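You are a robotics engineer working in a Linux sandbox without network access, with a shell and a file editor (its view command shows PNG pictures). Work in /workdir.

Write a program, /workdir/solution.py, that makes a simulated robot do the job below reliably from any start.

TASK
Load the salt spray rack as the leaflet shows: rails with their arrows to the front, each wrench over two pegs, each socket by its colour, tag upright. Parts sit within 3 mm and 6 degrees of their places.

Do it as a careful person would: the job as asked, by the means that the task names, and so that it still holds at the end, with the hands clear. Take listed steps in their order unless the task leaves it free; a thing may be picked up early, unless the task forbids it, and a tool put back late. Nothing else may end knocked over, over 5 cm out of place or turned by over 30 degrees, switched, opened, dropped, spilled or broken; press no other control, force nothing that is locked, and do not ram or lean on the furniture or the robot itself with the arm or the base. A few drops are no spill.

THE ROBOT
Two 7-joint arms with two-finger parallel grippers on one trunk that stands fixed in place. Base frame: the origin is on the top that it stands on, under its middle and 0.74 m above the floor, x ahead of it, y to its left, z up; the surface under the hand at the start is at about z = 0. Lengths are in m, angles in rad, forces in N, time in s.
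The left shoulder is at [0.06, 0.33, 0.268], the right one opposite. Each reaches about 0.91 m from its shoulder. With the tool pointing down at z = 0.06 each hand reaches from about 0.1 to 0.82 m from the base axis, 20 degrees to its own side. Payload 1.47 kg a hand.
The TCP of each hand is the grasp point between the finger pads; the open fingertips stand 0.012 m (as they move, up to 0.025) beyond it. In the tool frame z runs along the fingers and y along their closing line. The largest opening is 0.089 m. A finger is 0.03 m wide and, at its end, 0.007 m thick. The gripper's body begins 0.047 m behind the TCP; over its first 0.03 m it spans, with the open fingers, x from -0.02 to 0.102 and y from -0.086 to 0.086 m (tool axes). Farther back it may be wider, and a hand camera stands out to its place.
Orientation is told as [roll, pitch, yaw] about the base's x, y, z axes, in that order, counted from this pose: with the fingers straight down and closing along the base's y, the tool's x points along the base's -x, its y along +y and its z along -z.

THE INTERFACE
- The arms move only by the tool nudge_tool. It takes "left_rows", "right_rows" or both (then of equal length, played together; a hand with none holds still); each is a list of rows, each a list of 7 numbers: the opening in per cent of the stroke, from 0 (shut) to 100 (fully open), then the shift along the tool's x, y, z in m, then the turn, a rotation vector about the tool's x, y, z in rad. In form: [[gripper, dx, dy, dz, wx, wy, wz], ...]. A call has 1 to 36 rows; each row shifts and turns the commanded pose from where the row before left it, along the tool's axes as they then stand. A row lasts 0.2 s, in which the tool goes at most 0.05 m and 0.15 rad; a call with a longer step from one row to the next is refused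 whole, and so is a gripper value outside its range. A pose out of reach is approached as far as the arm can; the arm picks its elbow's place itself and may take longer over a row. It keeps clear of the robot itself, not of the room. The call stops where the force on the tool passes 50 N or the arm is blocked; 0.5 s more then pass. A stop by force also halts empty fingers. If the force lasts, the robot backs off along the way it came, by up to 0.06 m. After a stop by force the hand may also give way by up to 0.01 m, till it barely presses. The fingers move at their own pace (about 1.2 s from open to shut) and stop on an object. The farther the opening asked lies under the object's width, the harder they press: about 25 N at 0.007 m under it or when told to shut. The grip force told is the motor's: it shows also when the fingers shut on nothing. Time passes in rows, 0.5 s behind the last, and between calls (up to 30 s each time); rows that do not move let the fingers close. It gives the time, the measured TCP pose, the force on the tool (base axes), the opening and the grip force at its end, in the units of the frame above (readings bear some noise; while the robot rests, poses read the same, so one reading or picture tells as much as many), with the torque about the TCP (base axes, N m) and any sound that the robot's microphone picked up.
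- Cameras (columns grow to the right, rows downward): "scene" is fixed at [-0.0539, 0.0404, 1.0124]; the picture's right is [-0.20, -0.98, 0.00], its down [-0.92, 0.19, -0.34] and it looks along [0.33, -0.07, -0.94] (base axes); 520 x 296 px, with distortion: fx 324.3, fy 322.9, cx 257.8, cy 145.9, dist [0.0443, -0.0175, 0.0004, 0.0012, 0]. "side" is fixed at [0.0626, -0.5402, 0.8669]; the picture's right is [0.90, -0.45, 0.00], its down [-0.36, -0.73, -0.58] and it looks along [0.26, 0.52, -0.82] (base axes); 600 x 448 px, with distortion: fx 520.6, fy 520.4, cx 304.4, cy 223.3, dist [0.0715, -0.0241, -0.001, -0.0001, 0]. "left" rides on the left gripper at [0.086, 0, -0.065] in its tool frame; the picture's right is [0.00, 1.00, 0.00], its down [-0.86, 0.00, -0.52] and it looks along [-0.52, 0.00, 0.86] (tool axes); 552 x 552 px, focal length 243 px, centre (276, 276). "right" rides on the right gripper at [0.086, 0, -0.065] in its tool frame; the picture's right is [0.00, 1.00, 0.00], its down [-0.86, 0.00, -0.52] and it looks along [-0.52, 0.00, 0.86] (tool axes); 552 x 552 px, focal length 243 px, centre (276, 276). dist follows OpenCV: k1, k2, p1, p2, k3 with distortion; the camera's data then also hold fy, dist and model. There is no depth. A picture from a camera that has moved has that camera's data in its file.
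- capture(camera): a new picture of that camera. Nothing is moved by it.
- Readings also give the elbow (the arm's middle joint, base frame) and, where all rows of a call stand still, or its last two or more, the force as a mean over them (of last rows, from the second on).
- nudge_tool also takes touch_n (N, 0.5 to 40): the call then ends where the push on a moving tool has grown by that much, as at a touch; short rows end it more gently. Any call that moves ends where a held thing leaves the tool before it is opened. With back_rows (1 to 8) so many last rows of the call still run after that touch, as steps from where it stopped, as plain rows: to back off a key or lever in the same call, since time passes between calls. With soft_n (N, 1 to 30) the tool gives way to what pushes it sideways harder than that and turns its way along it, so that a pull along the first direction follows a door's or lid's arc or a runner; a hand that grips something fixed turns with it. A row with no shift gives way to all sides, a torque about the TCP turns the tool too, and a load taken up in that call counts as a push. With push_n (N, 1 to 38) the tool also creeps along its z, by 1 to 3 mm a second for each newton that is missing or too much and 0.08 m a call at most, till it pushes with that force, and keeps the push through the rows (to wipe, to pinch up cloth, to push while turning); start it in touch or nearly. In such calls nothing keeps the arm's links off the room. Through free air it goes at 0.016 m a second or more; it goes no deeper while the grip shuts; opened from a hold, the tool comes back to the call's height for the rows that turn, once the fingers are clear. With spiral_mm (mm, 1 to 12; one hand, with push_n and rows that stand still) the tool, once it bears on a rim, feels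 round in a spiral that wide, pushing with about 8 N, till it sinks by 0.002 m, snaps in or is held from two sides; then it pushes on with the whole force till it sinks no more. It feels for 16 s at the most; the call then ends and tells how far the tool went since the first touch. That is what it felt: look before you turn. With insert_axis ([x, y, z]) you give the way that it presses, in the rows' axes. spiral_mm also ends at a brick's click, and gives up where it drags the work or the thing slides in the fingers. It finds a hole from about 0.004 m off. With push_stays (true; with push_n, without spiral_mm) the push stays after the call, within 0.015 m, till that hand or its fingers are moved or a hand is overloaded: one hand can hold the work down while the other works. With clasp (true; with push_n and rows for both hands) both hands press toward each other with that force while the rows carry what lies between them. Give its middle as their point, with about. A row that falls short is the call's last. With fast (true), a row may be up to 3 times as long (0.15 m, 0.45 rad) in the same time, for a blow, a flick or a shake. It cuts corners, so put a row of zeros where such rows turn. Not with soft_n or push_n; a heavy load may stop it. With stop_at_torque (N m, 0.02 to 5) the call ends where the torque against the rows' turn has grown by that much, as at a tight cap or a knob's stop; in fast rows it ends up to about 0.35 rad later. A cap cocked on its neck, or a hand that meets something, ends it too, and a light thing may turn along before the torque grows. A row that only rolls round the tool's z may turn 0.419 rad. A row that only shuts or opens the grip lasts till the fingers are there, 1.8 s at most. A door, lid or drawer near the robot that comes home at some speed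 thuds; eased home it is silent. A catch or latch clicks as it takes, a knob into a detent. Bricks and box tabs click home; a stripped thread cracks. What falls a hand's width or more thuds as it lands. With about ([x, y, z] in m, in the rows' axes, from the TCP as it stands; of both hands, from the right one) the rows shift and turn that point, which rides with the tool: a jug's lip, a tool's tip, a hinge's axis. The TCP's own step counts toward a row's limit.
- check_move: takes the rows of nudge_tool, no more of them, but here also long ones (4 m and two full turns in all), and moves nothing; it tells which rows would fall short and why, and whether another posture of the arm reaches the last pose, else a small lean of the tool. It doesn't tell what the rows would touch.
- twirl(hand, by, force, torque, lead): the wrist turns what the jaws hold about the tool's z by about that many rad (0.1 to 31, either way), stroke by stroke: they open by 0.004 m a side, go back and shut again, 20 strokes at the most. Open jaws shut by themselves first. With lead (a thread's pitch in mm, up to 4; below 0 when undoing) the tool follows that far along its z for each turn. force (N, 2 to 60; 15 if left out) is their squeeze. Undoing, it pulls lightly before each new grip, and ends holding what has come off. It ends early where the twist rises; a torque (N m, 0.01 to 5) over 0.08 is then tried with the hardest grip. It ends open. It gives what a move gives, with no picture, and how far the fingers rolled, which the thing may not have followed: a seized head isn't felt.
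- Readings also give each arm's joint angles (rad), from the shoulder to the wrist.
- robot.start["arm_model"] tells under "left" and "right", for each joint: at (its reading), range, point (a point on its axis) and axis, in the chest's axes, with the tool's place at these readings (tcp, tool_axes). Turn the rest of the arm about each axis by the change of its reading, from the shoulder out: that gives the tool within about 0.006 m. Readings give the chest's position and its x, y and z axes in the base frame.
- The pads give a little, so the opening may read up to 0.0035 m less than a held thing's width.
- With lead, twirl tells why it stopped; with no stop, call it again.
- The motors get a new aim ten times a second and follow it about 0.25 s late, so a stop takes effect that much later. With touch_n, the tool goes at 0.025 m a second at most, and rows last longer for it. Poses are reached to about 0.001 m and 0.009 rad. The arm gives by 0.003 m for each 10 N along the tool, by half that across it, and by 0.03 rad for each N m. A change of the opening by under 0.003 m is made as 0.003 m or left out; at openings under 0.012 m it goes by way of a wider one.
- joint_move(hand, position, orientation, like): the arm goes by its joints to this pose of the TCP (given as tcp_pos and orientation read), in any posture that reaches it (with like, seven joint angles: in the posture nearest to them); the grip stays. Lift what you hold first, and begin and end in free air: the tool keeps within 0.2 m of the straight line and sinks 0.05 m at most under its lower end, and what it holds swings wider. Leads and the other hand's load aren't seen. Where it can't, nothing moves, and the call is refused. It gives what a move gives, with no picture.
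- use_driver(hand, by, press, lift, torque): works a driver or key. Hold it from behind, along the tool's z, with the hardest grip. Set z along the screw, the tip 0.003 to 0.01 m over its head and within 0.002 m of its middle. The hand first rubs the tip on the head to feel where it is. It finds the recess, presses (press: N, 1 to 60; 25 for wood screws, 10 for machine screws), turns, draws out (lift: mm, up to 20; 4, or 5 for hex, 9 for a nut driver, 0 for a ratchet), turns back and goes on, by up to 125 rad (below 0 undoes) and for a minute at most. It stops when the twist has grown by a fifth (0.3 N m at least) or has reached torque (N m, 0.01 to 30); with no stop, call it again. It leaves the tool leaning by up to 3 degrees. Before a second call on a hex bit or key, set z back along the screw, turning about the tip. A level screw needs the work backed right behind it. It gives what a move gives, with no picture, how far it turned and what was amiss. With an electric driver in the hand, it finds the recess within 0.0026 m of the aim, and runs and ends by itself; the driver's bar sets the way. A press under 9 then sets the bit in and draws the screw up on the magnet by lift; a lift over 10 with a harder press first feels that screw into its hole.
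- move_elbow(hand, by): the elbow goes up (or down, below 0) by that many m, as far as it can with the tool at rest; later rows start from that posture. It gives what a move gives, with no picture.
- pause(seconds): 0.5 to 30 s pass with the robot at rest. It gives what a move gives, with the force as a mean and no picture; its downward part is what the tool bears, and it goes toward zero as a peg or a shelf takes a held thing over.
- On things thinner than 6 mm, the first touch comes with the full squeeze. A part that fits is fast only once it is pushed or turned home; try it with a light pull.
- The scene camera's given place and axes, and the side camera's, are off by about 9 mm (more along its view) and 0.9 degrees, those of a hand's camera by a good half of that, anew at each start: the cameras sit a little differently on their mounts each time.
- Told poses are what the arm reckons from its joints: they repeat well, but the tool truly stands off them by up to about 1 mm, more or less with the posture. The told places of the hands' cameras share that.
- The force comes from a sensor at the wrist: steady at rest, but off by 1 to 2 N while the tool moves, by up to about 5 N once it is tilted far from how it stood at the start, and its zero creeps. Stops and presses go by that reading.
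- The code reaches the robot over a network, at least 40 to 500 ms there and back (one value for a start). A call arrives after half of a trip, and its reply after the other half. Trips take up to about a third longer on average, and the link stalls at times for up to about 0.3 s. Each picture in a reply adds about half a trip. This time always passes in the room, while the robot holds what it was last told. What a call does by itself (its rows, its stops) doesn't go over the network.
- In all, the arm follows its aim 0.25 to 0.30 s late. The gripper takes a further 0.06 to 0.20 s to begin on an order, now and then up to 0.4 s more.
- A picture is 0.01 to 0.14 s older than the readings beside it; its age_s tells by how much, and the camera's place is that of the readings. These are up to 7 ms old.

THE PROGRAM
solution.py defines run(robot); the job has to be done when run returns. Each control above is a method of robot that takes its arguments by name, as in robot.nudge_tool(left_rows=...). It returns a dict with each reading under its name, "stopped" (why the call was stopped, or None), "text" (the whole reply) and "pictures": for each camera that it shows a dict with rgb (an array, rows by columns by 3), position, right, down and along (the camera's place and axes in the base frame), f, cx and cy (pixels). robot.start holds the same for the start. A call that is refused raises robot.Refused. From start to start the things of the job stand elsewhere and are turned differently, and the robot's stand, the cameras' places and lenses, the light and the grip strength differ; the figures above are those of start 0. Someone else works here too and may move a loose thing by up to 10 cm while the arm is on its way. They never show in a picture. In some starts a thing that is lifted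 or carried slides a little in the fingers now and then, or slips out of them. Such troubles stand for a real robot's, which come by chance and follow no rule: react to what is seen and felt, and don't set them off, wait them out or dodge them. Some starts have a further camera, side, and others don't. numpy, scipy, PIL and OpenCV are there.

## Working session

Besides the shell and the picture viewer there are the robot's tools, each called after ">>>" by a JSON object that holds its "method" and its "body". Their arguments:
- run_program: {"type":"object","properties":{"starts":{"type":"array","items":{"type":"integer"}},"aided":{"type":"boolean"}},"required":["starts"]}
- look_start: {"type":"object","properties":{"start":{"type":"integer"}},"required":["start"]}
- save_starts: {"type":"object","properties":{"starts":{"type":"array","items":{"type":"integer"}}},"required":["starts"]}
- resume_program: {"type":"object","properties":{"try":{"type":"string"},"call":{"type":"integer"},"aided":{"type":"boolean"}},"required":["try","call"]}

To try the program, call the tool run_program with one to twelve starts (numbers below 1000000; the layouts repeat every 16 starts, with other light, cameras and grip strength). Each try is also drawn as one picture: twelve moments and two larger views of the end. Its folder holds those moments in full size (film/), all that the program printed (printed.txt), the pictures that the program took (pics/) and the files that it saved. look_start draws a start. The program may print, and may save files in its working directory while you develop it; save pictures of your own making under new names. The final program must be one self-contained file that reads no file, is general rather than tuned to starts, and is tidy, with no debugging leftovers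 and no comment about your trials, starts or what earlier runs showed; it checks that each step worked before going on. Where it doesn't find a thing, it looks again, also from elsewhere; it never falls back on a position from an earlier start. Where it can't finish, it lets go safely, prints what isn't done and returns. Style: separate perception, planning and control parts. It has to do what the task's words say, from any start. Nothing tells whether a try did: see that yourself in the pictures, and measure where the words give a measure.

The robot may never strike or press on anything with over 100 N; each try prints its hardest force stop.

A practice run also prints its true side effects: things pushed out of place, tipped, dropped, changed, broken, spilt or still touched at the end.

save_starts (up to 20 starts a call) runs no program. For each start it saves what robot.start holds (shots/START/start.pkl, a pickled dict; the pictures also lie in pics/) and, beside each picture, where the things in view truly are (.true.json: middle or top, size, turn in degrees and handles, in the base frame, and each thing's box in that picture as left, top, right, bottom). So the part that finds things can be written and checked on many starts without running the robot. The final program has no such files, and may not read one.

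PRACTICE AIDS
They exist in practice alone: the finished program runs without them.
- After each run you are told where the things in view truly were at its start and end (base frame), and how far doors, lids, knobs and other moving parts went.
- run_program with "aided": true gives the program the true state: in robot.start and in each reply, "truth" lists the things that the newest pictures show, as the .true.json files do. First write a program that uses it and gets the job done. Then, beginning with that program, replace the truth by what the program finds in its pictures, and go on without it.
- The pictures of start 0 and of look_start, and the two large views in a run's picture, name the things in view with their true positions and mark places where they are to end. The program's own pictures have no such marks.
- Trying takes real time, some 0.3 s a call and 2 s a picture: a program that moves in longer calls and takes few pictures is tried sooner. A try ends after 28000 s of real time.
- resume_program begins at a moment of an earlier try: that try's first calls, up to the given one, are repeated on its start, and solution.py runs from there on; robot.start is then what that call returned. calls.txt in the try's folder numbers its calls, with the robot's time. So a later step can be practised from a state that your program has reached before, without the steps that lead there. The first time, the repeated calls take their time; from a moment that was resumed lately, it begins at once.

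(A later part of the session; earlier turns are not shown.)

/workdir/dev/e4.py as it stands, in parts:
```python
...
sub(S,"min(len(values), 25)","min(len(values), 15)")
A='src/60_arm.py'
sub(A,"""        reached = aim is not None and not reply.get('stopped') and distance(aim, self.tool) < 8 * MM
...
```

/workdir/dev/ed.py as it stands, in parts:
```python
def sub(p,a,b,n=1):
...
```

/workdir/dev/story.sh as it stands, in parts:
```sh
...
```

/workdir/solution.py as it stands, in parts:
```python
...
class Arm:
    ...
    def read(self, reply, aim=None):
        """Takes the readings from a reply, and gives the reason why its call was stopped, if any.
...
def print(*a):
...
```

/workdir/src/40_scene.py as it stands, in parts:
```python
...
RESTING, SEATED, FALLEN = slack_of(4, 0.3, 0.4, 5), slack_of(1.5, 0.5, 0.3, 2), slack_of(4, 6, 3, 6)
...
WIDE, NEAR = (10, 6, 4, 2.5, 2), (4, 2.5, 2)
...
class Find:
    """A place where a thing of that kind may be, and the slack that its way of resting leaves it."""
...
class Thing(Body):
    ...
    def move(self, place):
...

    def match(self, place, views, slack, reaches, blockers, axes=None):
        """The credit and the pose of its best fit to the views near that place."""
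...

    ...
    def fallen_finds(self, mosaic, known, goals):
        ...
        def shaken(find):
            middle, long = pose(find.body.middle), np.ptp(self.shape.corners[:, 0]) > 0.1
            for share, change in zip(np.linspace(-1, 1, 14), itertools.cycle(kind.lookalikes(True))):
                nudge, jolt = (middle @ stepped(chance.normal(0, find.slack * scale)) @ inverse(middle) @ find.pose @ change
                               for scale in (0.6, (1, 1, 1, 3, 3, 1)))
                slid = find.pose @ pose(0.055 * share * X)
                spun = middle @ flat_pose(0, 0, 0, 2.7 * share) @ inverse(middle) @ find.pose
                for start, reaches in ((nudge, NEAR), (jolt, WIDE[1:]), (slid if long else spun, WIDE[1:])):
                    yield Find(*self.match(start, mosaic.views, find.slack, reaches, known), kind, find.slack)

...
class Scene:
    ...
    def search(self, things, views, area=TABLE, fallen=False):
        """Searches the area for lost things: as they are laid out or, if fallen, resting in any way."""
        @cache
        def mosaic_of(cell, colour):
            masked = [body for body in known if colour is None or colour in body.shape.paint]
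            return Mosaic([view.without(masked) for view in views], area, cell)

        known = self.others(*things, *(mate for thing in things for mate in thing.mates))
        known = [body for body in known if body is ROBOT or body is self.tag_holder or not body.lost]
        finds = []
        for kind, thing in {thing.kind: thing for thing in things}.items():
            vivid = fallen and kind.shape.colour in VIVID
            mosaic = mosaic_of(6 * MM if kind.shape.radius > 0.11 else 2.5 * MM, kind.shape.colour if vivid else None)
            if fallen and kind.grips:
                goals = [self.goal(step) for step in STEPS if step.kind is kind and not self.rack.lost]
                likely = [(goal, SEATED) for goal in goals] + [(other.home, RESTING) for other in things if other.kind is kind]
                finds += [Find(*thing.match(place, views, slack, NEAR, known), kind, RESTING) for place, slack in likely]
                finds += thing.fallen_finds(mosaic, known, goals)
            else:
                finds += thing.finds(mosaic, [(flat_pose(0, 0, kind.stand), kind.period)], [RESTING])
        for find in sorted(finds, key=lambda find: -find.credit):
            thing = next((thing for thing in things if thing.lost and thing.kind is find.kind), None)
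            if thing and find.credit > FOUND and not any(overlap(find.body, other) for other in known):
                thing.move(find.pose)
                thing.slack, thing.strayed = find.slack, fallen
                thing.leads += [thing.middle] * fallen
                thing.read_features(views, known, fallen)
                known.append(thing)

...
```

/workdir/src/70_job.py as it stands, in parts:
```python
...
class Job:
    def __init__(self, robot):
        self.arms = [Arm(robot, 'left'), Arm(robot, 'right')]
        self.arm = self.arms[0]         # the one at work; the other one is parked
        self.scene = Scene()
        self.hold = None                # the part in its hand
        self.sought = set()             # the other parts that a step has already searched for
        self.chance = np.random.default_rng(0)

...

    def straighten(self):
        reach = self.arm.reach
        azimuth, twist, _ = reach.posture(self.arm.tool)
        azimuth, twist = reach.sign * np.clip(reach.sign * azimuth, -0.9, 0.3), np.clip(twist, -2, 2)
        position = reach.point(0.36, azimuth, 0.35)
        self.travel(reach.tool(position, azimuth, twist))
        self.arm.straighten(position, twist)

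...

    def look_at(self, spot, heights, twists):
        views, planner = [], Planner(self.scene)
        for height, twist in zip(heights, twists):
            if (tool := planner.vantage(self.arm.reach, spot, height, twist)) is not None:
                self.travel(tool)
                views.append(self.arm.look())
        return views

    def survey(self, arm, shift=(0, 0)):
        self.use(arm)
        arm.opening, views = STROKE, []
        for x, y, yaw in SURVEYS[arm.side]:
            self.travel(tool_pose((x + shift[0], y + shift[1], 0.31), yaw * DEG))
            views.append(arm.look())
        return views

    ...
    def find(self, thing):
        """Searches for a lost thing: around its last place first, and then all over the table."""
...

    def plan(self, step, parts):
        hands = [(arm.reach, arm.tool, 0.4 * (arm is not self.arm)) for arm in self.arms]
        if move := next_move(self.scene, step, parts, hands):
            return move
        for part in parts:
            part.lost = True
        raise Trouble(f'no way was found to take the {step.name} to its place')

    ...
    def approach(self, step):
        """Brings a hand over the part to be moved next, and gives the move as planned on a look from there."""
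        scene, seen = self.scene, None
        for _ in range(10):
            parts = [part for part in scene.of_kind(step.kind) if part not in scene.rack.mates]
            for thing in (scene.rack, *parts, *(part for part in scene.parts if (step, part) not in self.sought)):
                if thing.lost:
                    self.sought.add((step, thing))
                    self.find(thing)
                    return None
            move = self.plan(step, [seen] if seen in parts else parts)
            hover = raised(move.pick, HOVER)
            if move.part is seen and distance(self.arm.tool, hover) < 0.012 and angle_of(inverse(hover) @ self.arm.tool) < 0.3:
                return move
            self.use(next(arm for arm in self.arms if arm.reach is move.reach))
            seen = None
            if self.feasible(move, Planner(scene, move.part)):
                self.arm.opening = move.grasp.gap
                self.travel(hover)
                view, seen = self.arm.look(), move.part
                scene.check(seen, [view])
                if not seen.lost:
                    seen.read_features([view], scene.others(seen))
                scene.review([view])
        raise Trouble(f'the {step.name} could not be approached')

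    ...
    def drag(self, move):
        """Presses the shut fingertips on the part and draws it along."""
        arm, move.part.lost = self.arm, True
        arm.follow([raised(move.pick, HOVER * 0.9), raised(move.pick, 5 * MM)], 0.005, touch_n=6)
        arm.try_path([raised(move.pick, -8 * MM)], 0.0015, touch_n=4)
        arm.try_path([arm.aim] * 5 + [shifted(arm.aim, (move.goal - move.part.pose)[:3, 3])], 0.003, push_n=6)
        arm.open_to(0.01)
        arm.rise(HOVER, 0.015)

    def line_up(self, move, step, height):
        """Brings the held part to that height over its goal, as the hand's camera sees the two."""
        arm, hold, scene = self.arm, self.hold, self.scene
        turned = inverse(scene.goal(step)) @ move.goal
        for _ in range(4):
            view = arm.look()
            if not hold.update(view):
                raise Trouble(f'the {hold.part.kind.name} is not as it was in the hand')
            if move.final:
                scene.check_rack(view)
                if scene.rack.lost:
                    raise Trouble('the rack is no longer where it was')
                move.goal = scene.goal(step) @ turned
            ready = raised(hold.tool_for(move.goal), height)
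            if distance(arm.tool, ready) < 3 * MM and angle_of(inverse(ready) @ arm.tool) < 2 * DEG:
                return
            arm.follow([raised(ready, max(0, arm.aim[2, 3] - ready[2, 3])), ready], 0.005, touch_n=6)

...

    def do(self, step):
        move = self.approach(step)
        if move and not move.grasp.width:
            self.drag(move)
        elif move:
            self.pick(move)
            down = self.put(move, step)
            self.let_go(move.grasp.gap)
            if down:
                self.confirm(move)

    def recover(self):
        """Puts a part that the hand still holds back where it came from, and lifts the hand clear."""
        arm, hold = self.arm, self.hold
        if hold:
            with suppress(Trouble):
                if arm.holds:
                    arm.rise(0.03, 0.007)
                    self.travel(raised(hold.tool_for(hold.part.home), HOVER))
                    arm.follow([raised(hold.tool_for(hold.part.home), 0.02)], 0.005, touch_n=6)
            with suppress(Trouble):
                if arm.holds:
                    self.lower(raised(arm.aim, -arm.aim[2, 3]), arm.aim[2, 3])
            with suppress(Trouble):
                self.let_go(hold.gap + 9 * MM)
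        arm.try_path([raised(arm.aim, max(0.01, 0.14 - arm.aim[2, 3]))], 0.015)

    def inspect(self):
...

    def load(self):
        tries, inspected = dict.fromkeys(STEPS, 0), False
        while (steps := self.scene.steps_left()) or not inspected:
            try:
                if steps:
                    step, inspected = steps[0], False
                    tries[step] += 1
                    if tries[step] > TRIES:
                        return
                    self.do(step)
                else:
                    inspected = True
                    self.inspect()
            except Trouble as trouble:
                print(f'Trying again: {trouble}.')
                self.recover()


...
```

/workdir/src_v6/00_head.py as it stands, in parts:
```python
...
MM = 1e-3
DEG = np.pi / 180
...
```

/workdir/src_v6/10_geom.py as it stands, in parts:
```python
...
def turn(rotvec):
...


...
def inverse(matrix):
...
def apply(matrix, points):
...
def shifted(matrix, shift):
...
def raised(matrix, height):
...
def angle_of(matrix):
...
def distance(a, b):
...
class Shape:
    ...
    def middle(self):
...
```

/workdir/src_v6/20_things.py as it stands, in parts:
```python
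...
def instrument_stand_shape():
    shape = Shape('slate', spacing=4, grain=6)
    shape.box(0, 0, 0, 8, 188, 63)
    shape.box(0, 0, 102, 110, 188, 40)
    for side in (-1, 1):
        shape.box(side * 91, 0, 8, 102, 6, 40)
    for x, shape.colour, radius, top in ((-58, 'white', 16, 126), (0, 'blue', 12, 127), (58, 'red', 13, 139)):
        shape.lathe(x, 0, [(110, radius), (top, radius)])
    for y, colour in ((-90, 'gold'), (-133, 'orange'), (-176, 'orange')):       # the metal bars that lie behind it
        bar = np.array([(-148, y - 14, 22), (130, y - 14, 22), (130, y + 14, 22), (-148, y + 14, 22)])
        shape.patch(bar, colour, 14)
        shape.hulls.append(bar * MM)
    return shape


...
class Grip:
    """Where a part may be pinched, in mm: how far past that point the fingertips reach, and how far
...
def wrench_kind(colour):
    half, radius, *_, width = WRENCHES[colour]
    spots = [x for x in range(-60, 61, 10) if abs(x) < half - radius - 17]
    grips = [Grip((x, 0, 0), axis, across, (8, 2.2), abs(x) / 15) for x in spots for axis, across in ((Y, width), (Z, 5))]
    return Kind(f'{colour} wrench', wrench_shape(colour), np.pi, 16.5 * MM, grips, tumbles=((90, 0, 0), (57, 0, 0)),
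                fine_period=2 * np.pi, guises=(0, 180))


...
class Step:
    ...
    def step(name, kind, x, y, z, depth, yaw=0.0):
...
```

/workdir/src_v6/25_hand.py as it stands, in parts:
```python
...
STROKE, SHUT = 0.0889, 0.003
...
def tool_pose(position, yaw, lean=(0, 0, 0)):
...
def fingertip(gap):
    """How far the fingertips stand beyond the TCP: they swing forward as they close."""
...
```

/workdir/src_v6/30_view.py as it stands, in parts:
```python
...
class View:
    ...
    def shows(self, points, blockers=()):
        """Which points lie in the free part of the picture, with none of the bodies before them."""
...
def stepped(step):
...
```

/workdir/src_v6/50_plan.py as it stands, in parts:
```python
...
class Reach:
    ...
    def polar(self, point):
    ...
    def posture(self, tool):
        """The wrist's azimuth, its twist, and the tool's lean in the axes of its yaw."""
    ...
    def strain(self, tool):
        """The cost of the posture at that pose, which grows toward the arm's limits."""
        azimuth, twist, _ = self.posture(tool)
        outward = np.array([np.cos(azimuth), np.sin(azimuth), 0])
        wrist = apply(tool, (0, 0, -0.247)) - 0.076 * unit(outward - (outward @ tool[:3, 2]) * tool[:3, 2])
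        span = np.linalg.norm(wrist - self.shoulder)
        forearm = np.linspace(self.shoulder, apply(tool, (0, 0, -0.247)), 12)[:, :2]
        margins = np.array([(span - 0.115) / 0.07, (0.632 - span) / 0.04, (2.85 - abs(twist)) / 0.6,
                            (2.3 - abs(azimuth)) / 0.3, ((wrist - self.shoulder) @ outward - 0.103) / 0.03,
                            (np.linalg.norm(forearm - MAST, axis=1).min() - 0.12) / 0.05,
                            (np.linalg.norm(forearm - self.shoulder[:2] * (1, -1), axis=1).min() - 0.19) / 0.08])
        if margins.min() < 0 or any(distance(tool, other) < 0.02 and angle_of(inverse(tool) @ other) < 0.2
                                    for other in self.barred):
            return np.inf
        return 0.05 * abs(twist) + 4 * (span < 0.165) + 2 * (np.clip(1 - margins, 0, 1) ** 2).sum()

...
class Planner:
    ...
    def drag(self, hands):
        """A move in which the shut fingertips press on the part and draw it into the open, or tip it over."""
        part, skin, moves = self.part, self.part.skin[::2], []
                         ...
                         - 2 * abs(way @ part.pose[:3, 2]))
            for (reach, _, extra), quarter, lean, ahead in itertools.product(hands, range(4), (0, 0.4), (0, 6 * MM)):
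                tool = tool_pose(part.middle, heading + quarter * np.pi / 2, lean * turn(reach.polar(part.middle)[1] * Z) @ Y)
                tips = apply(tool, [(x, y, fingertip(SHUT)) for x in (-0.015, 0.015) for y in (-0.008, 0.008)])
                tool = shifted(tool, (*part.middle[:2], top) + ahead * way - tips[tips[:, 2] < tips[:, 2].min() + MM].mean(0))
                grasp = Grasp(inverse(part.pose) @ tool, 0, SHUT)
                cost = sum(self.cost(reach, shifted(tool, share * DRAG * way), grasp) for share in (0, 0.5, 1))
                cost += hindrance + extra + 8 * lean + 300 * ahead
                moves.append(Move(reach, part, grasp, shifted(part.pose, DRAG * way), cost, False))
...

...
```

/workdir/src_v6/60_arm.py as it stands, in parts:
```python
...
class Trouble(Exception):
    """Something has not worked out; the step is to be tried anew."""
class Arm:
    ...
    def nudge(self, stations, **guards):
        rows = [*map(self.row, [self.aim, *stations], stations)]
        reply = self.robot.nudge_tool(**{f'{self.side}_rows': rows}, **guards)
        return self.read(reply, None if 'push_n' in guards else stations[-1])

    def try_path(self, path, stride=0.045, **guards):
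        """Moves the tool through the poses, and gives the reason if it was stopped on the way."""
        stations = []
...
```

>>> {"method": "run_program", "body": {"starts": [103,104,105,106,107,108]}}

```text
start 103: the program ran to its end; ended at 615 s after 310 calls; force stops 0; side effects: none; picture: runs/024_start103/film.png
truly, at the start (base frame, m): rack base middle [0.342, 0.012, 0.017], turned 175.0 degrees; peg rail middle [0.459, 0.191, 0.018], turned -86.0 degrees; peg rail middle [0.45, 0.24, 0.018], turned -90.0 degrees; silver ring wrench middle [0.295, -0.264, 0.017], turned -10.0 degrees; silver test socket middle [0.211, 0.197, 0.019], turned 123.0 degrees; black ring wrench middle [0.31, -0.186, 0.017], turned -10.0 degrees; black test socket middle [0.345, 0.196, 0.019], turned -98.0 degrees; gold ring wrench middle [0.288, -0.304, 0.017], turned -10.0 degrees; gold test socket middle [0.274, 0.213, 0.019], turned -60.0 degrees; blue ring wrench middle [0.303, -0.225, 0.017], turned -10.0 degrees; blue test socket middle [0.343, 0.252, 0.019], turned -87.0 degrees; collector tube middle [0.547, 0.415, 0.038], turned 129.0 degrees; fog funnel middle [0.55, 0.309, 0.023], turned -11.0 degrees; batch tag middle [0.464, 0.343, 0.029], turned -91.0 degrees; wrench rest middle [0.299, -0.245, 0.007], turned -100.0 degrees; funnel holder middle [0.36, 0.315, 0.012], turned -90.0 degrees
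truly, at the end (base frame, m): rack base middle [0.342, 0.012, 0.017], turned 175.0 degrees; peg rail middle [0.421, 0.04, 0.032], turned 159.0 degrees; peg rail middle [0.271, 0.054, 0.032], turned -169.0 degrees; silver ring wrench middle [0.352, 0.1, 0.041], turned 175.0 degrees; silver test socket middle [0.446, -0.084, 0.033], turned 55.0 degrees; black ring wrench middle [0.348, 0.065, 0.04], turned 175.0 degrees; black test socket middle [0.399, -0.079, 0.033], turned -133.0 degrees; gold ring wrench middle [0.345, 0.03, 0.04], turned 175.0 degrees; gold test socket middle [0.351, -0.074, 0.033], turned -65.0 degrees; blue ring wrench middle [0.342, -0.005, 0.04], turned 174.0 degrees; blue test socket middle [0.303, -0.069, 0.033], turned -69.0 degrees; collector tube middle [0.238, -0.058, 0.052], turned 79.0 degrees; fog funnel middle [0.239, -0.058, 0.096], turned -16.0 degrees; batch tag middle [0.454, -0.019, 0.037], turned -5.0 degrees; stem thermometer middle [0.337, -0.45, 0.069], turned -90.0 degrees; air pipe middle [0.395, -0.45, 0.077], turned -90.0 degrees
[310] The rack is loaded.

start 104: the program ran to its end; ended at 849 s after 367 calls; force stops 0; side effects: none; picture: runs/024_start104/film.png
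truly, at the start (base frame, m): rack base middle [0.325, -0.05, 0.017], turned -90.0 degrees; peg rail middle [0.4, 0.135, 0.018], turned -90.0 degrees; peg rail middle [0.431, 0.185, 0.018], turned -92.0 degrees; silver ring wrench middle [0.346, -0.334, 0.017], turned -23.0 degrees; silver test socket middle [0.173, 0.165, 0.019], turned -84.0 degrees; black ring wrench middle [0.377, -0.26, 0.017], turned -23.0 degrees; black test socket middle [0.284, 0.144, 0.019], turned -113.0 degrees; gold ring wrench middle [0.33, -0.371, 0.017], turned -23.0 degrees; gold test socket middle [0.227, 0.171, 0.019], turned -84.0 degrees; blue ring wrench middle [0.362, -0.297, 0.017], turned -23.0 degrees; blue test socket middle [0.27, 0.205, 0.019], turned -86.0 degrees; collector tube middle [0.051, 0.192, 0.038], turned 39.0 degrees; fog funnel middle [0.188, 0.296, 0.023], turned 120.0 degrees; batch tag middle [0.46, 0.297, 0.029], turned -112.0 degrees; stem thermometer middle [0.287, -0.5, 0.069], turned -90.0 degrees; immersion heater middle [0.403, -0.5, 0.08], turned -90.0 degrees
truly, at the end (base frame, m): rack base middle [0.325, -0.051, 0.017], turned -90.0 degrees; peg rail middle [0.29, 0.025, 0.032], turned -106.0 degrees; peg rail middle [0.289, -0.125, 0.032], turned -74.0 degrees; silver ring wrench middle [0.237, -0.05, 0.041], turned -90.0 degrees; silver test socket middle [0.41, 0.062, 0.033], turned -91.0 degrees; black ring wrench middle [0.272, -0.05, 0.04], turned -90.0 degrees; black test socket middle [0.409, 0.014, 0.033], turned -24.0 degrees; gold ring wrench middle [0.307, -0.049, 0.04], turned -90.0 degrees; gold test socket middle [0.409, -0.034, 0.033], turned -91.0 degrees; blue ring wrench middle [0.343, -0.05, 0.04], turned -90.0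 degrees; blue test socket middle [0.41, -0.082, 0.033], turned -90.0 degrees; collector tube middle [0.402, -0.149, 0.052], turned -11.0 degrees; fog funnel middle [0.402, -0.15, 0.096], turned 150.0 degrees; batch tag middle [0.345, 0.062, 0.037], turned -90.0 degrees; stem thermometer middle [0.287, -0.5, 0.069], turned -90.0 degrees; air pipe middle [0.345, -0.5, 0.077], turned -90.0 degrees
[63] Trying again: the right hand was stopped: stopped in row 5 (right hand): the held thing left the tool; the commanded pose is now the measured one.
[218] Trying again: the part has slipped out of the right hand.
[367] The rack is loaded.

start 105: the program ran to its end; ended at 646 s after 307 calls; force stops 0; side effects: none; picture: runs/024_start105/film.png
truly, at the start (base frame, m): rack base middle [0.265, -0.042, 0.017], turned -93.0 degrees; peg rail middle [0.384, 0.147, 0.018], turned -88.0 degrees; peg rail middle [0.399, 0.2, 0.018], turned -86.0 degrees; silver ring wrench middle [0.262, -0.318, 0.017], turned -3.0 degrees; silver test socket middle [0.099, 0.062, 0.019], turned -99.0 degrees; black ring wrench middle [0.267, -0.238, 0.017], turned -3.0 degrees; black test socket middle [0.282, 0.147, 0.019], turned -106.0 degrees; gold ring wrench middle [0.26, -0.358, 0.017], turned -3.0 degrees; gold test socket middle [0.188, 0.163, 0.019], turned -61.0 degrees; blue ring wrench middle [0.265, -0.278, 0.017], turned -3.0 degrees; blue test socket middle [0.29, 0.198, 0.019], turned 179.0 degrees; collector tube middle [0.322, 0.374, 0.038], turned 95.0 degrees; fog funnel middle [0.195, 0.292, 0.023], turned 133.0 degrees; batch tag middle [0.378, 0.302, 0.029], turned -82.0 degrees; leaflet middle [0.542, -0.112, 0.133], turned -92.0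 degrees; wrench rest middle [0.264, -0.298, 0.007], turned -93.0 degrees
truly, at the end (base frame, m): rack base middle [0.265, -0.042, 0.017], turned -93.0 degrees; peg rail middle [0.234, 0.035, 0.032], turned -110.0 degrees; peg rail middle [0.225, -0.115, 0.032], turned -77.0 degrees; silver ring wrench middle [0.178, -0.036, 0.041], turned -93.0 degrees; silver test socket middle [0.357, 0.065, 0.033], turned -148.0 degrees; black ring wrench middle [0.212, -0.038, 0.04], turned -94.0 degrees; black test socket middle [0.355, 0.017, 0.033], turned -93.0 degrees; gold ring wrench middle [0.247, -0.041, 0.04], turned -93.0 degrees; gold test socket middle [0.352, -0.03, 0.033], turned -86.0 degrees; blue ring wrench middle [0.282, -0.044, 0.04], turned -93.0 degrees; blue test socket middle [0.349, -0.079, 0.033], turned 146.0 degrees; collector tube middle [0.339, -0.144, 0.052], turned 122.0 degrees; fog funnel middle [0.339, -0.145, 0.096], turned 144.0 degrees; batch tag middle [0.292, 0.069, 0.037], turned -93.0 degrees; stem thermometer middle [0.287, -0.5, 0.069], turned -90.0 degrees; air pipe middle [0.345, -0.5, 0.077], turned -90.0 degrees
[307] The rack is loaded.

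start 106: the program ran to its end; ended at 685 s after 309 calls; force stops 0; side effects: none; picture: runs/024_start106/film.png
truly, at the start (base frame, m): rack base middle [0.293, 0.09, 0.017], turned -90.0 degrees; peg rail middle [0.4, 0.291, 0.018], turned -99.0 degrees; peg rail middle [0.471, 0.346, 0.018], turned -85.0 degrees; silver ring wrench middle [0.321, -0.183, 0.017], turned 8.0 degrees; silver test socket middle [0.139, 0.235, 0.019], turned 122.0 degrees; black ring wrench middle [0.311, -0.103, 0.017], turned 8.0 degrees; black test socket middle [0.285, 0.291, 0.019], turned -73.0 degrees; gold ring wrench middle [0.327, -0.222, 0.017], turned 8.0 degrees; gold test socket middle [0.222, 0.302, 0.019], turned 34.0 degrees; blue ring wrench middle [0.316, -0.143, 0.017], turned 8.0 degrees; blue test socket middle [0.265, 0.357, 0.019], turned -89.0 degrees; collector tube middle [0.338, 0.51, 0.038], turned 160.0 degrees; fog funnel middle [0.155, 0.467, 0.023], turned -14.0 degrees; batch tag middle [0.452, 0.43, 0.029], turned -92.0 degrees; tag holder middle [0.452, 0.43, 0.009], turned -92.0 degrees; funnel holder middle [0.31, 0.415, 0.012], turned -90.0 degrees
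truly, at the end (base frame, m): rack base middle [0.293, 0.09, 0.017], turned -90.0 degrees; peg rail middle [0.257, 0.165, 0.032], turned -106.0 degrees; peg rail middle [0.257, 0.015, 0.032], turned -75.0 degrees; silver ring wrench middle [0.205, 0.09, 0.041], turned -91.0 degrees; silver test socket middle [0.379, 0.201, 0.033], turned 142.0 degrees; black ring wrench middle [0.239, 0.089, 0.04], turned -90.0 degrees; black test socket middle [0.377, 0.153, 0.033], turned -84.0 degrees; gold ring wrench middle [0.274, 0.09, 0.04], turned -90.0 degrees; gold test socket middle [0.377, 0.104, 0.033], turned -30.0 degrees; blue ring wrench middle [0.309, 0.089, 0.04], turned -91.0 degrees; blue test socket middle [0.378, 0.057, 0.033], turned -83.0 degrees; collector tube middle [0.37, -0.009, 0.052], turned 174.0 degrees; fog funnel middle [0.37, -0.009, 0.096], turned -15.0 degrees; batch tag middle [0.314, 0.203, 0.037], turned -91.0 degrees; stem thermometer middle [0.287, -0.35, 0.069], turned -90.0 degrees; air pipe middle [0.345, -0.35, 0.077], turned -90.0 degrees
[309] The rack is loaded.

start 107: the program ran to its end; ended at 764 s after 355 calls; force stops 0; side effects: none; picture: runs/024_start107/film.png
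truly, at the start (base frame, m): rack base middle [0.415, 0.003, 0.017], turned -88.0 degrees; peg rail middle [0.445, 0.2, 0.018], turned -92.0 degrees; peg rail middle [0.475, 0.261, 0.018], turned -89.0 degrees; silver ring wrench middle [0.447, -0.275, 0.017], turned 18.0 degrees; silver test socket middle [0.201, 0.232, 0.019], turned -92.0 degrees; black ring wrench middle [0.423, -0.199, 0.017], turned 18.0 degrees; black test socket middle [0.335, 0.195, 0.019], turned -88.0 degrees; gold ring wrench middle [0.459, -0.313, 0.017], turned 18.0 degrees; gold test socket middle [0.284, 0.252, 0.019], turned 78.0 degrees; blue ring wrench middle [0.435, -0.237, 0.017], turned 18.0 degrees; blue test socket middle [0.338, 0.242, 0.019], turned -78.0 degrees; collector tube middle [0.514, 0.331, 0.038], turned 94.0 degrees; fog funnel middle [0.142, 0.06, 0.023], turned -158.0 degrees; batch tag middle [0.436, 0.348, 0.029], turned -103.0 degrees; funnel holder middle [0.36, 0.315, 0.012], turned -90.0 degrees; wrench rest middle [0.441, -0.256, 0.007], turned -72.0 degrees
truly, at the end (base frame, m): rack base middle [0.415, 0.003, 0.017], turned -88.0 degrees; peg rail middle [0.377, 0.076, 0.032], turned -103.0 degrees; peg rail middle [0.383, -0.074, 0.032], turned -71.0 degrees; silver ring wrench middle [0.327, -0.001, 0.041], turned -87.0 degrees; silver test socket middle [0.496, 0.118, 0.033], turned -98.0 degrees; black ring wrench middle [0.362, 0.001, 0.04], turned -87.0 degrees; black test socket middle [0.498, 0.071, 0.033], turned -88.0 degrees; gold ring wrench middle [0.398, 0.001, 0.04], turned -87.0 degrees; gold test socket middle [0.5, 0.023, 0.033], turned 33.0 degrees; blue ring wrench middle [0.433, 0.004, 0.04], turned -87.0 degrees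; blue test socket middle [0.502, -0.026, 0.033], turned -87.0 degrees; collector tube middle [0.498, -0.092, 0.052], turned 96.0 degrees; fog funnel middle [0.499, -0.092, 0.096], turned -126.0 degrees; batch tag middle [0.431, 0.118, 0.037], turned -88.0 degrees; stem thermometer middle [0.337, -0.45, 0.069], turned -90.0 degrees; air pipe middle [0.395, -0.45, 0.077], turned -90.0 degrees
[68] Trying again: the left hand was stopped: stopped in row 5 (left hand): the held thing left the tool; the commanded pose is now the measured one.
[189] Trying again: the silver socket is no longer where it was.
[355] The rack is loaded.

start 108: the program ran to its end; ended at 625 s after 306 calls; force stops 0; side effects: none; picture: runs/024_start108/film.png
truly, at the start (base frame, m): rack base middle [0.328, 0.0, 0.017], turned -89.0 degrees; peg rail middle [0.415, 0.201, 0.018], turned -91.0 degrees; peg rail middle [0.4, 0.24, 0.018], turned -90.0 degrees; silver ring wrench middle [0.298, -0.285, 0.017], turned -6.0 degrees; silver test socket middle [0.176, 0.199, 0.019], turned 168.0 degrees; black ring wrench middle [0.306, -0.205, 0.017], turned -6.0 degrees; black test socket middle [0.288, 0.188, 0.019], turned -16.0 degrees; gold ring wrench middle [0.295, -0.324, 0.017], turned -6.0 degrees; gold test socket middle [0.237, 0.208, 0.019], turned -101.0 degrees; blue ring wrench middle [0.302, -0.245, 0.017], turned -6.0 degrees; blue test socket middle [0.287, 0.242, 0.019], turned -89.0 degrees; collector tube middle [0.162, 0.267, 0.038], turned -178.0 degrees; fog funnel middle [0.565, 0.291, 0.023], turned -4.0 degrees; batch tag middle [0.4, 0.334, 0.029], turned -92.0 degrees; leaflet middle [0.607, -0.025, 0.133], turned -87.0 degrees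; wrench rest middle [0.3, -0.265, 0.007], turned -96.0 degrees
truly, at the end (base frame, m): rack base middle [0.328, 0.0, 0.017], turned -89.0 degrees; peg rail middle [0.291, 0.074, 0.032], turned -105.0 degrees; peg rail middle [0.294, -0.076, 0.032], turned -73.0 degrees; silver ring wrench middle [0.24, -0.002, 0.041], turned -89.0 degrees; silver test socket middle [0.412, 0.113, 0.033], turned 150.0 degrees; black ring wrench middle [0.275, -0.002, 0.04], turned -89.0 degrees; black test socket middle [0.413, 0.065, 0.033], turned -36.0 degrees; gold ring wrench middle [0.311, -0.001, 0.04], turned -89.0 degrees; gold test socket middle [0.414, 0.017, 0.033], turned -79.0 degrees; blue ring wrench middle [0.345, 0.0, 0.04], turned -89.0 degrees; blue test socket middle [0.414, -0.032, 0.033], turned -88.0 degrees; collector tube middle [0.409, -0.097, 0.052], turned -144.0 degrees; fog funnel middle [0.408, -0.097, 0.096], turned -17.0 degrees; batch tag middle [0.346, 0.113, 0.037], turned -89.0 degrees; stem thermometer middle [0.287, -0.45, 0.069], turned -90.0 degrees; air pipe middle [0.345, -0.45, 0.077], turned -90.0 degrees
[306] The rack is loaded.
```

```bash
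cd /workdir; cat src/00_head.py src/10_geom.py src/25_hand.py
```

```text
"""Loads the salt spray rack as its leaflet shows.

The file has four parts: geometry (poses and the shapes of the things), perception (finding
those shapes in the hand cameras' pictures), planning (grasps and arm postures) and control
(the moves, each one checked before the next).
"""
import copy
import itertools
from contextlib import suppress
from dataclasses import dataclass, field, replace
from functools import cache, cached_property, lru_cache

import cv2
import numpy as np
from scipy.spatial import KDTree
from scipy.spatial.transform import Rotation

MM = 1e-3
DEG = np.pi / 180
X, Y, Z = np.eye(3)
DOWN = np.diag([-1.0, 1.0, -1.0])       # upside down: the tool's axes at roll, pitch and yaw 0


# ======================================================================================
# Geometry: poses (4 x 4 matrices) and shapes
# ======================================================================================

def turn(rotvec):
    return cv2.Rodrigues(np.asarray(rotvec, float))[0]


def rotvec(rotation):
    return Rotation.from_matrix(rotation[:3, :3]).as_rotvec()


def pose(position=(0, 0, 0), rotation=None):
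    matrix = np.eye(4)
    matrix[:3, 3] = position
    if rotation is not None:
        matrix[:3, :3] = rotation[:3, :3]
    return matrix


def flat_pose(x, y, z=0.0, yaw=0.0):
    return pose((x, y, z), turn((0, 0, yaw)))


def inverse(matrix):
    return pose(-matrix[:3, :3].T @ matrix[:3, 3], matrix[:3, :3].T)


def apply(matrix, points):
    return np.asarray(points) @ matrix[:3, :3].T + matrix[:3, 3]


def shifted(matrix, shift):
    return pose(matrix[:3, 3] + shift, matrix)


def raised(matrix, height):
    return shifted(matrix, (0, 0, height))


def unit(vectors):
    vectors = np.asarray(vectors, float)
    return vectors / (np.linalg.norm(vectors, axis=-1, keepdims=True) + 1e-12)


def wrap(angle):
    return (angle + np.pi) % (2 * np.pi) - np.pi


def yaw_of(matrix):
    return np.arctan2(matrix[1, 0], matrix[0, 0])


def angle_between(a, b):
    return np.arccos(np.clip(unit(a) @ unit(b), -1, 1))


def angle_of(matrix):
    return np.arccos(np.clip((np.trace(matrix[:3, :3]) - 1) / 2, -1, 1))


def distance(a, b):
    return np.linalg.norm(a[:3, 3] - b[:3, 3])


def between(a, b, share):
    return pose(a[:3, 3] + share * (b[:3, 3] - a[:3, 3]),
                a[:3, :3] @ turn(share * rotvec(inverse(a) @ b)))


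class Shape:
    """A rigid thing: convex solids that hide and block, their painted skin, and their edges.

    It is built from measures in mm and kept in m. Round solids stand along the shape's z.
    """
    SIDES = 16

    def __init__(self, colour=None, spacing=2.5, grain=3.5):
        self.colour, self.spacing, self.grain = colour, spacing, grain
        self.mirrors = False                # whether, lying, it shows the lamps as streaks along its z
        self.points, self.tangents = np.zeros((0, 3)), np.zeros((0, 3))
        self.flanks = np.zeros((0, 6))      # x, y, z, radius, slope, side: outlines of round solids
        self.planes = np.zeros((0, self.SIDES + 2, 4))
        self.spheres = np.zeros((0, 4))
        self.corners, self.hulls = np.zeros((0, 3)), []
        self.skin, self.paint = np.zeros((0, 3)), np.zeros(0, object)
        self.print = np.zeros((0, 2, 3))    # points and normals of the dark print that marks its upper end

    @cached_property
    def middle(self):
        return (self.corners.min(0) + self.corners.max(0)) / 2

    @cached_property
    def radius(self):
        return np.linalg.norm(self.corners - self.middle, axis=1).max()

    @staticmethod
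    def steps(length, spacing, least=1):
        count = max(least, int(round(length / spacing)))
        return (np.arange(count) + 0.5) / count

    def edge(self, points, tangents):
        self.points = np.vstack([self.points, points * MM])
        self.tangents = np.vstack([self.tangents, np.broadcast_to(unit(tangents), points.shape)])

    def line(self, a, b):
        a, b = np.array(a, float), np.array(b, float)
        self.edge(a + self.steps(np.linalg.norm(b - a), self.spacing)[:, None] * (b - a), b - a)

    def outline(self, corners):
        for a, b in zip(corners, np.roll(corners, -1, axis=0)):
            self.line(a, b)

    def rectangle(self, x, y, z, width, depth):
        corners = np.array([(x + i * width / 2, y + j * depth / 2, z)
                            for i, j in ((-1, -1), (1, -1), (1, 1), (-1, 1))])
        self.outline(corners)
        return corners

    def circle(self, x, y, z, radius):
        angle = 2 * np.pi * self.steps(2 * np.pi * radius, self.spacing, 12)
        cos, sin = np.cos(angle), np.sin(angle)
        self.edge(np.c_[x + radius * cos, y + radius * sin, z + 0 * cos], np.c_[-sin, cos, 0 * cos])

    def dots(self, points, colour):
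        self.skin = np.vstack([self.skin, np.reshape(points, (-1, 3)) * MM])
        self.paint = np.r_[self.paint, [colour] * (len(self.skin) - len(self.paint))]

    def patch(self, corners, colour, grain=None):
        """Paints the face between four corners."""
        a, b, c, d = np.array(corners, float)
        across, along = (self.steps(np.linalg.norm(side), grain or self.grain) for side in (b - a, d - a))
        near, far = a + across[:, None] * (b - a), d + across[:, None] * (c - d)
        self.dots(near + along[:, None, None] * (far - near), colour)

    def hoop(self, x, y, z, radius, colour):
        """Paints a level circle."""
        angle = 2 * np.pi * self.steps(2 * np.pi * radius, self.grain)
        self.dots(np.c_[x + radius * np.cos(angle), y + radius * np.sin(angle), z + 0 * angle], colour)

    def scrape(self, x, y, z, width, depth):
        """Takes the paint off a level rectangle."""
        gone = (np.abs(self.skin / MM - (x, y, z)) < (width / 2, depth / 2, 0.7)).all(1)
        self.paint[gone] = None

    def solid(self, foot, top):
        """Adds the convex solid between two level, counter-clockwise polygons."""
        foot, top = np.array(foot) * MM, np.array(top) * MM
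        normals = unit(np.cross(np.roll(foot, -1, axis=0) - foot, top - foot))
        planes = np.tile([0, 0, 1, -top[0, 2]], (self.SIDES + 2, 1))
        planes[0] = 0, 0, -1, foot[0, 2]
        planes[2:2 + len(foot)] = np.c_[normals, -(normals * foot).sum(1)]
        corners = np.vstack([foot, top])
        middle = corners.mean(0)
        self.planes = np.concatenate([self.planes, planes[None]])
        self.spheres = np.vstack([self.spheres, [*middle, np.linalg.norm(corners - middle, axis=1).max()]])
        self.corners = np.vstack([self.corners, corners])
        self.hulls.append(corners)

    def box(self, x, y, z0, z1, width, depth):
        foot, top = self.rectangle(x, y, z0, width, depth), self.rectangle(x, y, z1, width, depth)
        self.solid(foot, top)
        self.patch(top, self.colour)
        for k in range(4):
            self.line(foot[k], top[k])
            self.patch([foot[k - 1], foot[k], top[k], top[k - 1]], self.colour)

    def lathe(self, x, y, profile, bore=0.0, rims=(0, -1)):
        """Adds a round body from its (z, radius) profile; rims are the corners that show as edges."""
        angle = 2 * np.pi * np.arange(self.SIDES) / self.SIDES
        rings = [np.c_[x + r * np.cos(angle), y + r * np.sin(angle), z + 0 * angle] for z, r in profile]
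        for index in rims:
            self.circle(x, y, *profile[index])
        for (z0, r0), (z1, r1), foot, top in zip(profile, profile[1:], rings, rings[1:]):
            self.solid(foot, top)
            length = np.hypot(z1 - z0, r1 - r0)
            for t, side in itertools.product(self.steps(length, self.spacing), (-1, 1)):
                place = np.array([x, y, z0 + t * (z1 - z0), r0 + t * (r1 - r0)]) * MM
                self.flanks = np.vstack([self.flanks, [*place, (r1 - r0) / (z1 - z0), side]])
            for t in self.steps(length, self.grain):
                self.hoop(x, y, z0 + t * (z1 - z0), r0 + t * (r1 - r0), self.colour)
        height, radius = profile[-1]
        for t in self.steps(radius - bore, self.grain):
            self.hoop(x, y, height, bore + t * (radius - bore), self.colour)

    def edges_from(self, eye):
        """Edge points and their directions for an eye in the shape's frame, hidden ones included."""
        x, y, z, radius, slope, side = self.flanks.T
        reach = (radius + slope * (eye[2] - z)) / (np.hypot(eye[0] - x, eye[1] - y) + 1e-9)
        angle = np.arctan2(eye[1] - y, eye[0] - x) + side * np.arccos(np.clip(reach, -1, 1))
        cos, sin = np.cos(angle), np.sin(angle)
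        points = np.vstack([self.points, np.c_[x + radius * cos, y + radius * sin, z]])
        tangents = np.vstack([self.tangents, unit(np.c_[slope * cos, slope * sin, 1 + 0 * cos])])
        return points, tangents, np.r_[np.ones(len(self.points), bool), np.abs(reach) < 1]

    def hides(self, points, eye, margin=-0.25 * MM):
        """Which points the solids, grown by the margin, hide from the eye (all in the shape's frame)."""
        rays, centres = eye - points, eye - self.spheres[:, :3]
        lengths, reaches = np.einsum('pk,pk->p', rays, rays)[:, None], rays @ centres.T
        along = np.clip(reaches / lengths, 0, 1)
        misses = np.einsum('sk,sk->s', centres, centres) - 2 * along * reaches + along ** 2 * lengths
        point, solid = np.nonzero(misses < (self.spheres[:, 3] + 2 * max(margin, 0)) ** 2)
        near = (self.planes[solid, :, :3] @ points[point, :, None])[..., 0].T + self.planes[solid, :, 3].T - margin
        far = (self.planes @ np.r_[eye, 1])[solid].T - margin
        crossing = near / np.where(near == far, 1e-12, near - far)
        enter = np.where(near > 0, np.where(far > 0, 2.0, crossing), 0.0).max(0)
        leave = np.where((far > 0) & (near <= 0), crossing, 1.0).min(0)
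        hidden = np.zeros(len(points), bool)
        hidden[point[enter < leave]] = True
        return hidden

    def clearance(self, points):
        """How far each point (in the shape's frame) lies outside the solids, at the least."""
        depths = points @ self.planes[..., :3].reshape(-1, 3).T + self.planes[..., 3].ravel()
        return depths.reshape(len(points), *self.planes.shape[:2]).max(2).min(1)


# ======================================================================================
# The hand
# ======================================================================================

STROKE, SHUT = 0.0889, 0.003
LENS = np.array([0.086, 0, -0.065])
PALM = np.array([((-27, -54, -60), (27, 54, -45))]) * MM
BACK_OF_HAND = np.array([((-38, -54, -170), (38, 54, -60)), ((-60, -25, -125), (-30, 25, -80)),
                         ((30, -15, -105), (75, 15, -76)), ((71, -15, -105), (109, 15, -61)),
                         ((-48, -48, -290), (48, 48, -170))]) * MM


def tool_pose(position, yaw, lean=(0, 0, 0)):
    return pose(position, turn(lean) @ turn((0, 0, yaw)) @ DOWN)


def fingertip(gap):
    """How far the fingertips stand beyond the TCP: they swing forward as they close."""
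    return np.sqrt(0.055 ** 2 - (gap / 2 - 0.009) ** 2) - 0.030


@lru_cache
def finger_boxes(gap):
    """Lower and upper corners of the boxes that make up the fingers, in the tool's frame."""
    y, z = gap / 2 / MM, fingertip(gap) / MM
    finger = [(15, 6.5, 0, 42), (8.5, 12.5, 7, 42), (15, 19, 34, 54), (15, 36, 46, 66), (18, 52, 57, 90)]
    boxes = [((-half, low, z - top), (half, high, z - bottom))
             for half, out, bottom, top in finger for low, high in ((y, y + out), (-y - out, -y))]
    return np.array(boxes) * MM


def hand_boxes(gap):
    return np.vstack([finger_boxes(gap), PALM, BACK_OF_HAND])
```

```bash
cd /workdir; dev/story.sh 024_start104 55 110; dev/story.sh 024_start104 210 250;  dev/story.sh 024_start107 60 110; grep -c "feel " runs/024*/log.txt; grep -h -E "LEANT|REFUSED|CHECK" runs/02[34]*/log.txt | cut -c1-200 | head
```

```text
62 picked rail gap 22.0 | -1 final w22 1.00 L 0/0
63 PRINT Trying again: the right hand was stopped: stopped in row 5 ri | -1 final w22 1.00 L 0/0
75 [rail,[432,188,18],[0,-0.01,1.0],R,0.81]
86 picked rail gap 22.0 | 1 final w22 1.02 L 0/0
97 let go rail OK
107 picked blue wrench gap 8.7 | -1 final w8 0.70 L 1/0
215 picked black socket gap 24.4 | 
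218 PRINT Trying again: the part has slipped out of the right hand. | 
228 [black socket,[336,104,18],[-0.01,0.01,1.0],R,0.7]
232 [black socket,[337,103,19],[-0.01,0.02,1.0],R,0.67]
241 picked black socket gap 24.9 | -1 final w25 1.52 L 1/0
67 picked rail gap 22.1 | 1 final w22 1.21 L 0/0
68 PRINT Trying again: the left hand was stopped: stopped in row 5 lef | 1 final w22 1.21 L 0/0
82 [rail,[475,260,17],[0,0,1.0],R,0.8]
91 picked rail gap 22.1 | 1 final w22 1.28 L 0/0
102 let go rail OK
runs/024_start103/log.txt:0
runs/024_start104/log.txt:1
runs/024_start105/log.txt:0
runs/024_start106/log.txt:2
runs/024_start107/log.txt:1
runs/024_start108/log.txt:1
```

```bash
cd /workdir; grep -l REFUSED runs/*/log.txt | head; grep -h REFUSED runs/*/log.txt | cut -c1-160 | sort | uniq -c | sort -rn | head -5; awk 'length>120{print FILENAME":"FNR": "length}' src/*.py; python3 -m pyflakes --version; python3 -m pycodestyle --version; python3 --version
```

```text
src/20_things.py:236: 122
src/40_scene.py:118: 124
src/40_scene.py:228: 127
src/40_scene.py:229: 121
src/50_plan.py:242: 126
src/50_plan.py:244: 126
src/70_job.py:167: 127
Python 3.13.15
python3.13: No module named pyflakes
python3.13: No module named pycodestyle
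```

```bash
cd /workdir; python3 - <<'EOF'
import sys; sys.path.insert(0,'dev')
from ed import *
T='src/20_things.py'; S='src/40_scene.py'; P='src/50_plan.py'; A='src/60_arm.py'; J='src/70_job.py'
sub(T,'''    for x, shape.colour, radius, top in ((-58, 'white', 16, 126), (0, 'blue', 12, 127), (58, 'red', 13, 139)):
        shape.lathe''','''    for x, colour, radius, top in ((-58, 'white', 16, 126), (0, 'blue', 12, 127), (58, 'red', 13, 139)):
        shape.colour = colour
        shape.lathe''')
sub(T,'''    grips = [Grip((x, 0, 0), axis, across, (8, 2.2), abs(x) / 15) for x in spots for axis, across in ((Y, width), (Z, 5))]
''','''    grips = [Grip((x, 0, 0), axis, across, (8, 2.2), abs(x) / 15)
             for x in spots for axis, across in ((Y, width), (Z, 5))]
''')
sub(S,'''                nudge, jolt = (middle @ stepped(chance.normal(0, find.slack * scale)) @ inverse(middle) @ find.pose @ change
                               for scale in (0.6, (1, 1, 1, 3, 3, 1)))
''','''                shakes = (stepped(chance.normal(0, find.slack * scale)) for scale in (0.6, (1, 1, 1, 3, 3, 1)))
                nudge, jolt = (middle @ shake @ inverse(middle) @ find.pose @ change for shake in shakes)
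''')
sub(S,'''                likely = [(goal, SEATED) for goal in goals] + [(other.home, RESTING) for other in things if other.kind is kind]
                finds += [Find(*thing.match(place, views, slack, NEAR, known), kind, RESTING) for place, slack in likely]
''','''                likely = [(goal, SEATED) for goal in goals]
                likely += [(other.home, RESTING) for other in things if other.kind is kind]
                finds += [Find(*thing.match(place, views, slack, NEAR, known), kind, RESTING)
                          for place, slack in likely]
''')
sub(P,'''            for (reach, _, extra), quarter, lean, ahead in itertools.product(hands, range(4), (0, 0.4), (0, 6 * MM)):
                tool = tool_pose(part.middle, heading + quarter * np.pi / 2, lean * turn(reach.polar(part.middle)[1] * Z) @ Y)
                tips = apply(tool, [(x, y, fingertip(SHUT)) for x in (-0.015, 0.015) for y in (-0.008, 0.008)])
                tool = shifted(tool, (*part.middle[:2], top) + ahead * way - tips[tips[:, 2] < tips[:, 2].min() + MM].mean(0))
''','''            for (reach, _, extra), quarter, lean, ahead in itertools.product(hands, range(4), (0, 0.4), (0, 6 * MM)):
                sideways = turn(reach.polar(part.middle)[1] * Z) @ Y
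                tool = tool_pose(part.middle, heading + quarter * np.pi / 2, lean * sideways)
                tips = apply(tool, [(x, y, fingertip(SHUT)) for x in (-0.015, 0.015) for y in (-0.008, 0.008)])
                touch = tips[tips[:, 2] < tips[:, 2].min() + MM].mean(0)
                tool = shifted(tool, (*part.middle[:2], top) + ahead * way - touch)
''')
sub(J,'''            if move.part is seen and distance(self.arm.tool, hover) < 0.012 and angle_of(inverse(hover) @ self.arm.tool) < 0.3:
''','''            if move.part is seen and near(self.arm.tool, hover, 0.012, 0.3):
''')
sub(J,'''            if distance(arm.tool, ready) < 3 * MM and angle_of(inverse(ready) @ arm.tool) < 2 * DEG:
''','''            if near(arm.tool, ready, 3 * MM, 2 * DEG):
''')
sub(P,'''        if margins.min() < 0 or any(distance(tool, other) < 0.02 and angle_of(inverse(tool) @ other) < 0.2
                                    for other in self.barred):
''','''        if margins.min() < 0 or any(near(tool, other, 0.02, 0.2) for other in self.barred):
''')
sub('src/10_geom.py','''def between(a, b, share):''','''def near(a, b, length, angle):
    return distance(a, b) < length and angle_of(inverse(a) @ b) < angle


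def between(a, b, share):''')
sub(J,'''        arm, move.part.lost = self.arm, True
''','''        arm = self.arm
        move.part.lost = True
''')
sub(A,'''        reply = self.robot.nudge_tool(**{f'{self.side}_rows': rows}, **guards)
        return''','''        try:
            reply = self.robot.nudge_tool(**{f'{self.side}_rows': rows}, **guards)
        except self.robot.Refused as refusal:
            raise Trouble(f'a move of the {self.side} hand was refused: {refusal}') from refusal
        return''')
sub(J,'''        arm.try_path([raised(arm.aim, max(0.01, 0.14 - arm.aim[2, 3]))], 0.015)
''','''        with suppress(Trouble):
            arm.try_path([raised(arm.aim, max(0.01, 0.14 - arm.aim[2, 3]))], 0.015)
''')
sub(J,'''    def load(self):
''','''    def load(self):
        """Does the leaflet's steps in their order, until a last look shows every part in its place."""
''')
sub(J,'''    def do(self, step):
''','''    def do(self, step):
        """Makes one move toward a step. Whether the step is then done is told by what the scene shows."""
''')
sub(J,'''    def plan(self, step, parts):
''','''    def plan(self, step, parts):
        """The next move. If there is none, the parts are to be looked at anew."""
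''')
sub(J,'''    def look_at(self, spot, heights, twists):
''','''    def look_at(self, spot, heights, twists):
        """Views of the spot, one for each height and twist of the hand."""
''')
sub(J,'''    def survey(self, arm, shift=(0, 0)):
''','''    def survey(self, arm, shift):
        """Views of that arm's side of the table."""
''')
sub(J,'''    def straighten(self):
''','''    def straighten(self):
        """Takes the hand up into free air, and there brings the arm back to its plain posture."""
''')
EOF
grep -n "\bnear\b" src/*.py | grep -v '"""' | grep -v "#"
```

```text
src/10_geom.py:68:def near(a, b, length, angle):
src/10_geom.py:139:        near, far = a + across[:, None] * (b - a), d + across[:, None] * (c - d)
src/10_geom.py:140:        self.dots(near + along[:, None, None] * (far - near), colour)
src/10_geom.py:209:        near = (self.planes[solid, :, :3] @ points[point, :, None])[..., 0].T + self.planes[solid, :, 3].T - margin
src/10_geom.py:211:        crossing = near / np.where(near == far, 1e-12, near - far)
src/10_geom.py:212:        enter = np.where(near > 0, np.where(far > 0, 2.0, crossing), 0.0).max(0)
src/10_geom.py:213:        leave = np.where((far > 0) & (near <= 0), crossing, 1.0).min(0)
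src/30_view.py:192:        near = self.strength * np.exp(-0.5 * ((self.offsets - moved[:, None]) / blur) ** 2)
src/30_view.py:193:        total = near.sum(1)
src/30_view.py:194:        return (near * self.offsets).sum(1) / (total + 1e-9), self.weight * total / (total + 0.25)
src/50_plan.py:50:        if margins.min() < 0 or any(near(tool, other, 0.02, 0.2) for other in self.barred):
src/60_arm.py:20:        Rows go on from the pose that was last aimed at, which the measured one only comes near to.
src/70_job.py:171:            if move.part is seen and near(self.arm.tool, hover, 0.012, 0.3):
src/70_job.py:240:            if near(arm.tool, ready, 3 * MM, 2 * DEG):
```

```bash
cd /workdir; sed -i 's/^def near(/def close_to(/' src/10_geom.py; sed -i 's/any(near(tool/any(close_to(tool/' src/50_plan.py; sed -i 's/and near(self.arm.tool/and close_to(self.arm.tool/; s/if near(arm.tool/if close_to(arm.tool/' src/70_job.py; awk 'length>120{print FILENAME":"FNR": "length}' src/*.py; ./build.sh
python3 - <<'EOF'
import ast,re,builtins
src=open('/workdir/solution.py').read(); tree=ast.parse(src)
defs=[n.name for n in ast.walk(tree) if isinstance(n,(ast.FunctionDef,ast.ClassDef))]
top=[t.id for n in tree.body if isinstance(n,ast.Assign) for tt in n.targets for t in ast.walk(tt) if isinstance(t,ast.Name)]
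imps=[a.asname or a.name for n in tree.body if isinstance(n,(ast.Import,ast.ImportFrom)) for a in n.names]
for d in defs+top+imps:
    if len(re.findall(r'\b'+re.escape(d)+r'\b',src))<2 and not d.startswith('__'): print('unused',d)
# unused locals / args
for f in ast.walk(tree):
    if isinstance(f,ast.FunctionDef):
        st={n.id for n in ast.walk(f) if isinstance(n,ast.Name) and isinstance(n.ctx,ast.Store)}|{a.arg for a in f.args.args}
        ld={n.id for n in ast.walk(f) if isinstance(n,ast.Name) and isinstance(n.ctx,ast.Load)}
        u=st-ld-{'_','self'}
        if u: print(f.name,u)
attrs={n.attr for n in ast.walk(tree) if isinstance(n,ast.Attribute) and isinstance(n.ctx,ast.Store)}-{n.attr for n in ast.walk(tree) if isinstance(n,ast.Attribute) and isinstance(n.ctx,ast.Load)}
print(attrs)
EOF
```

```text
2029 solution.py
unused run
{'view'}
```

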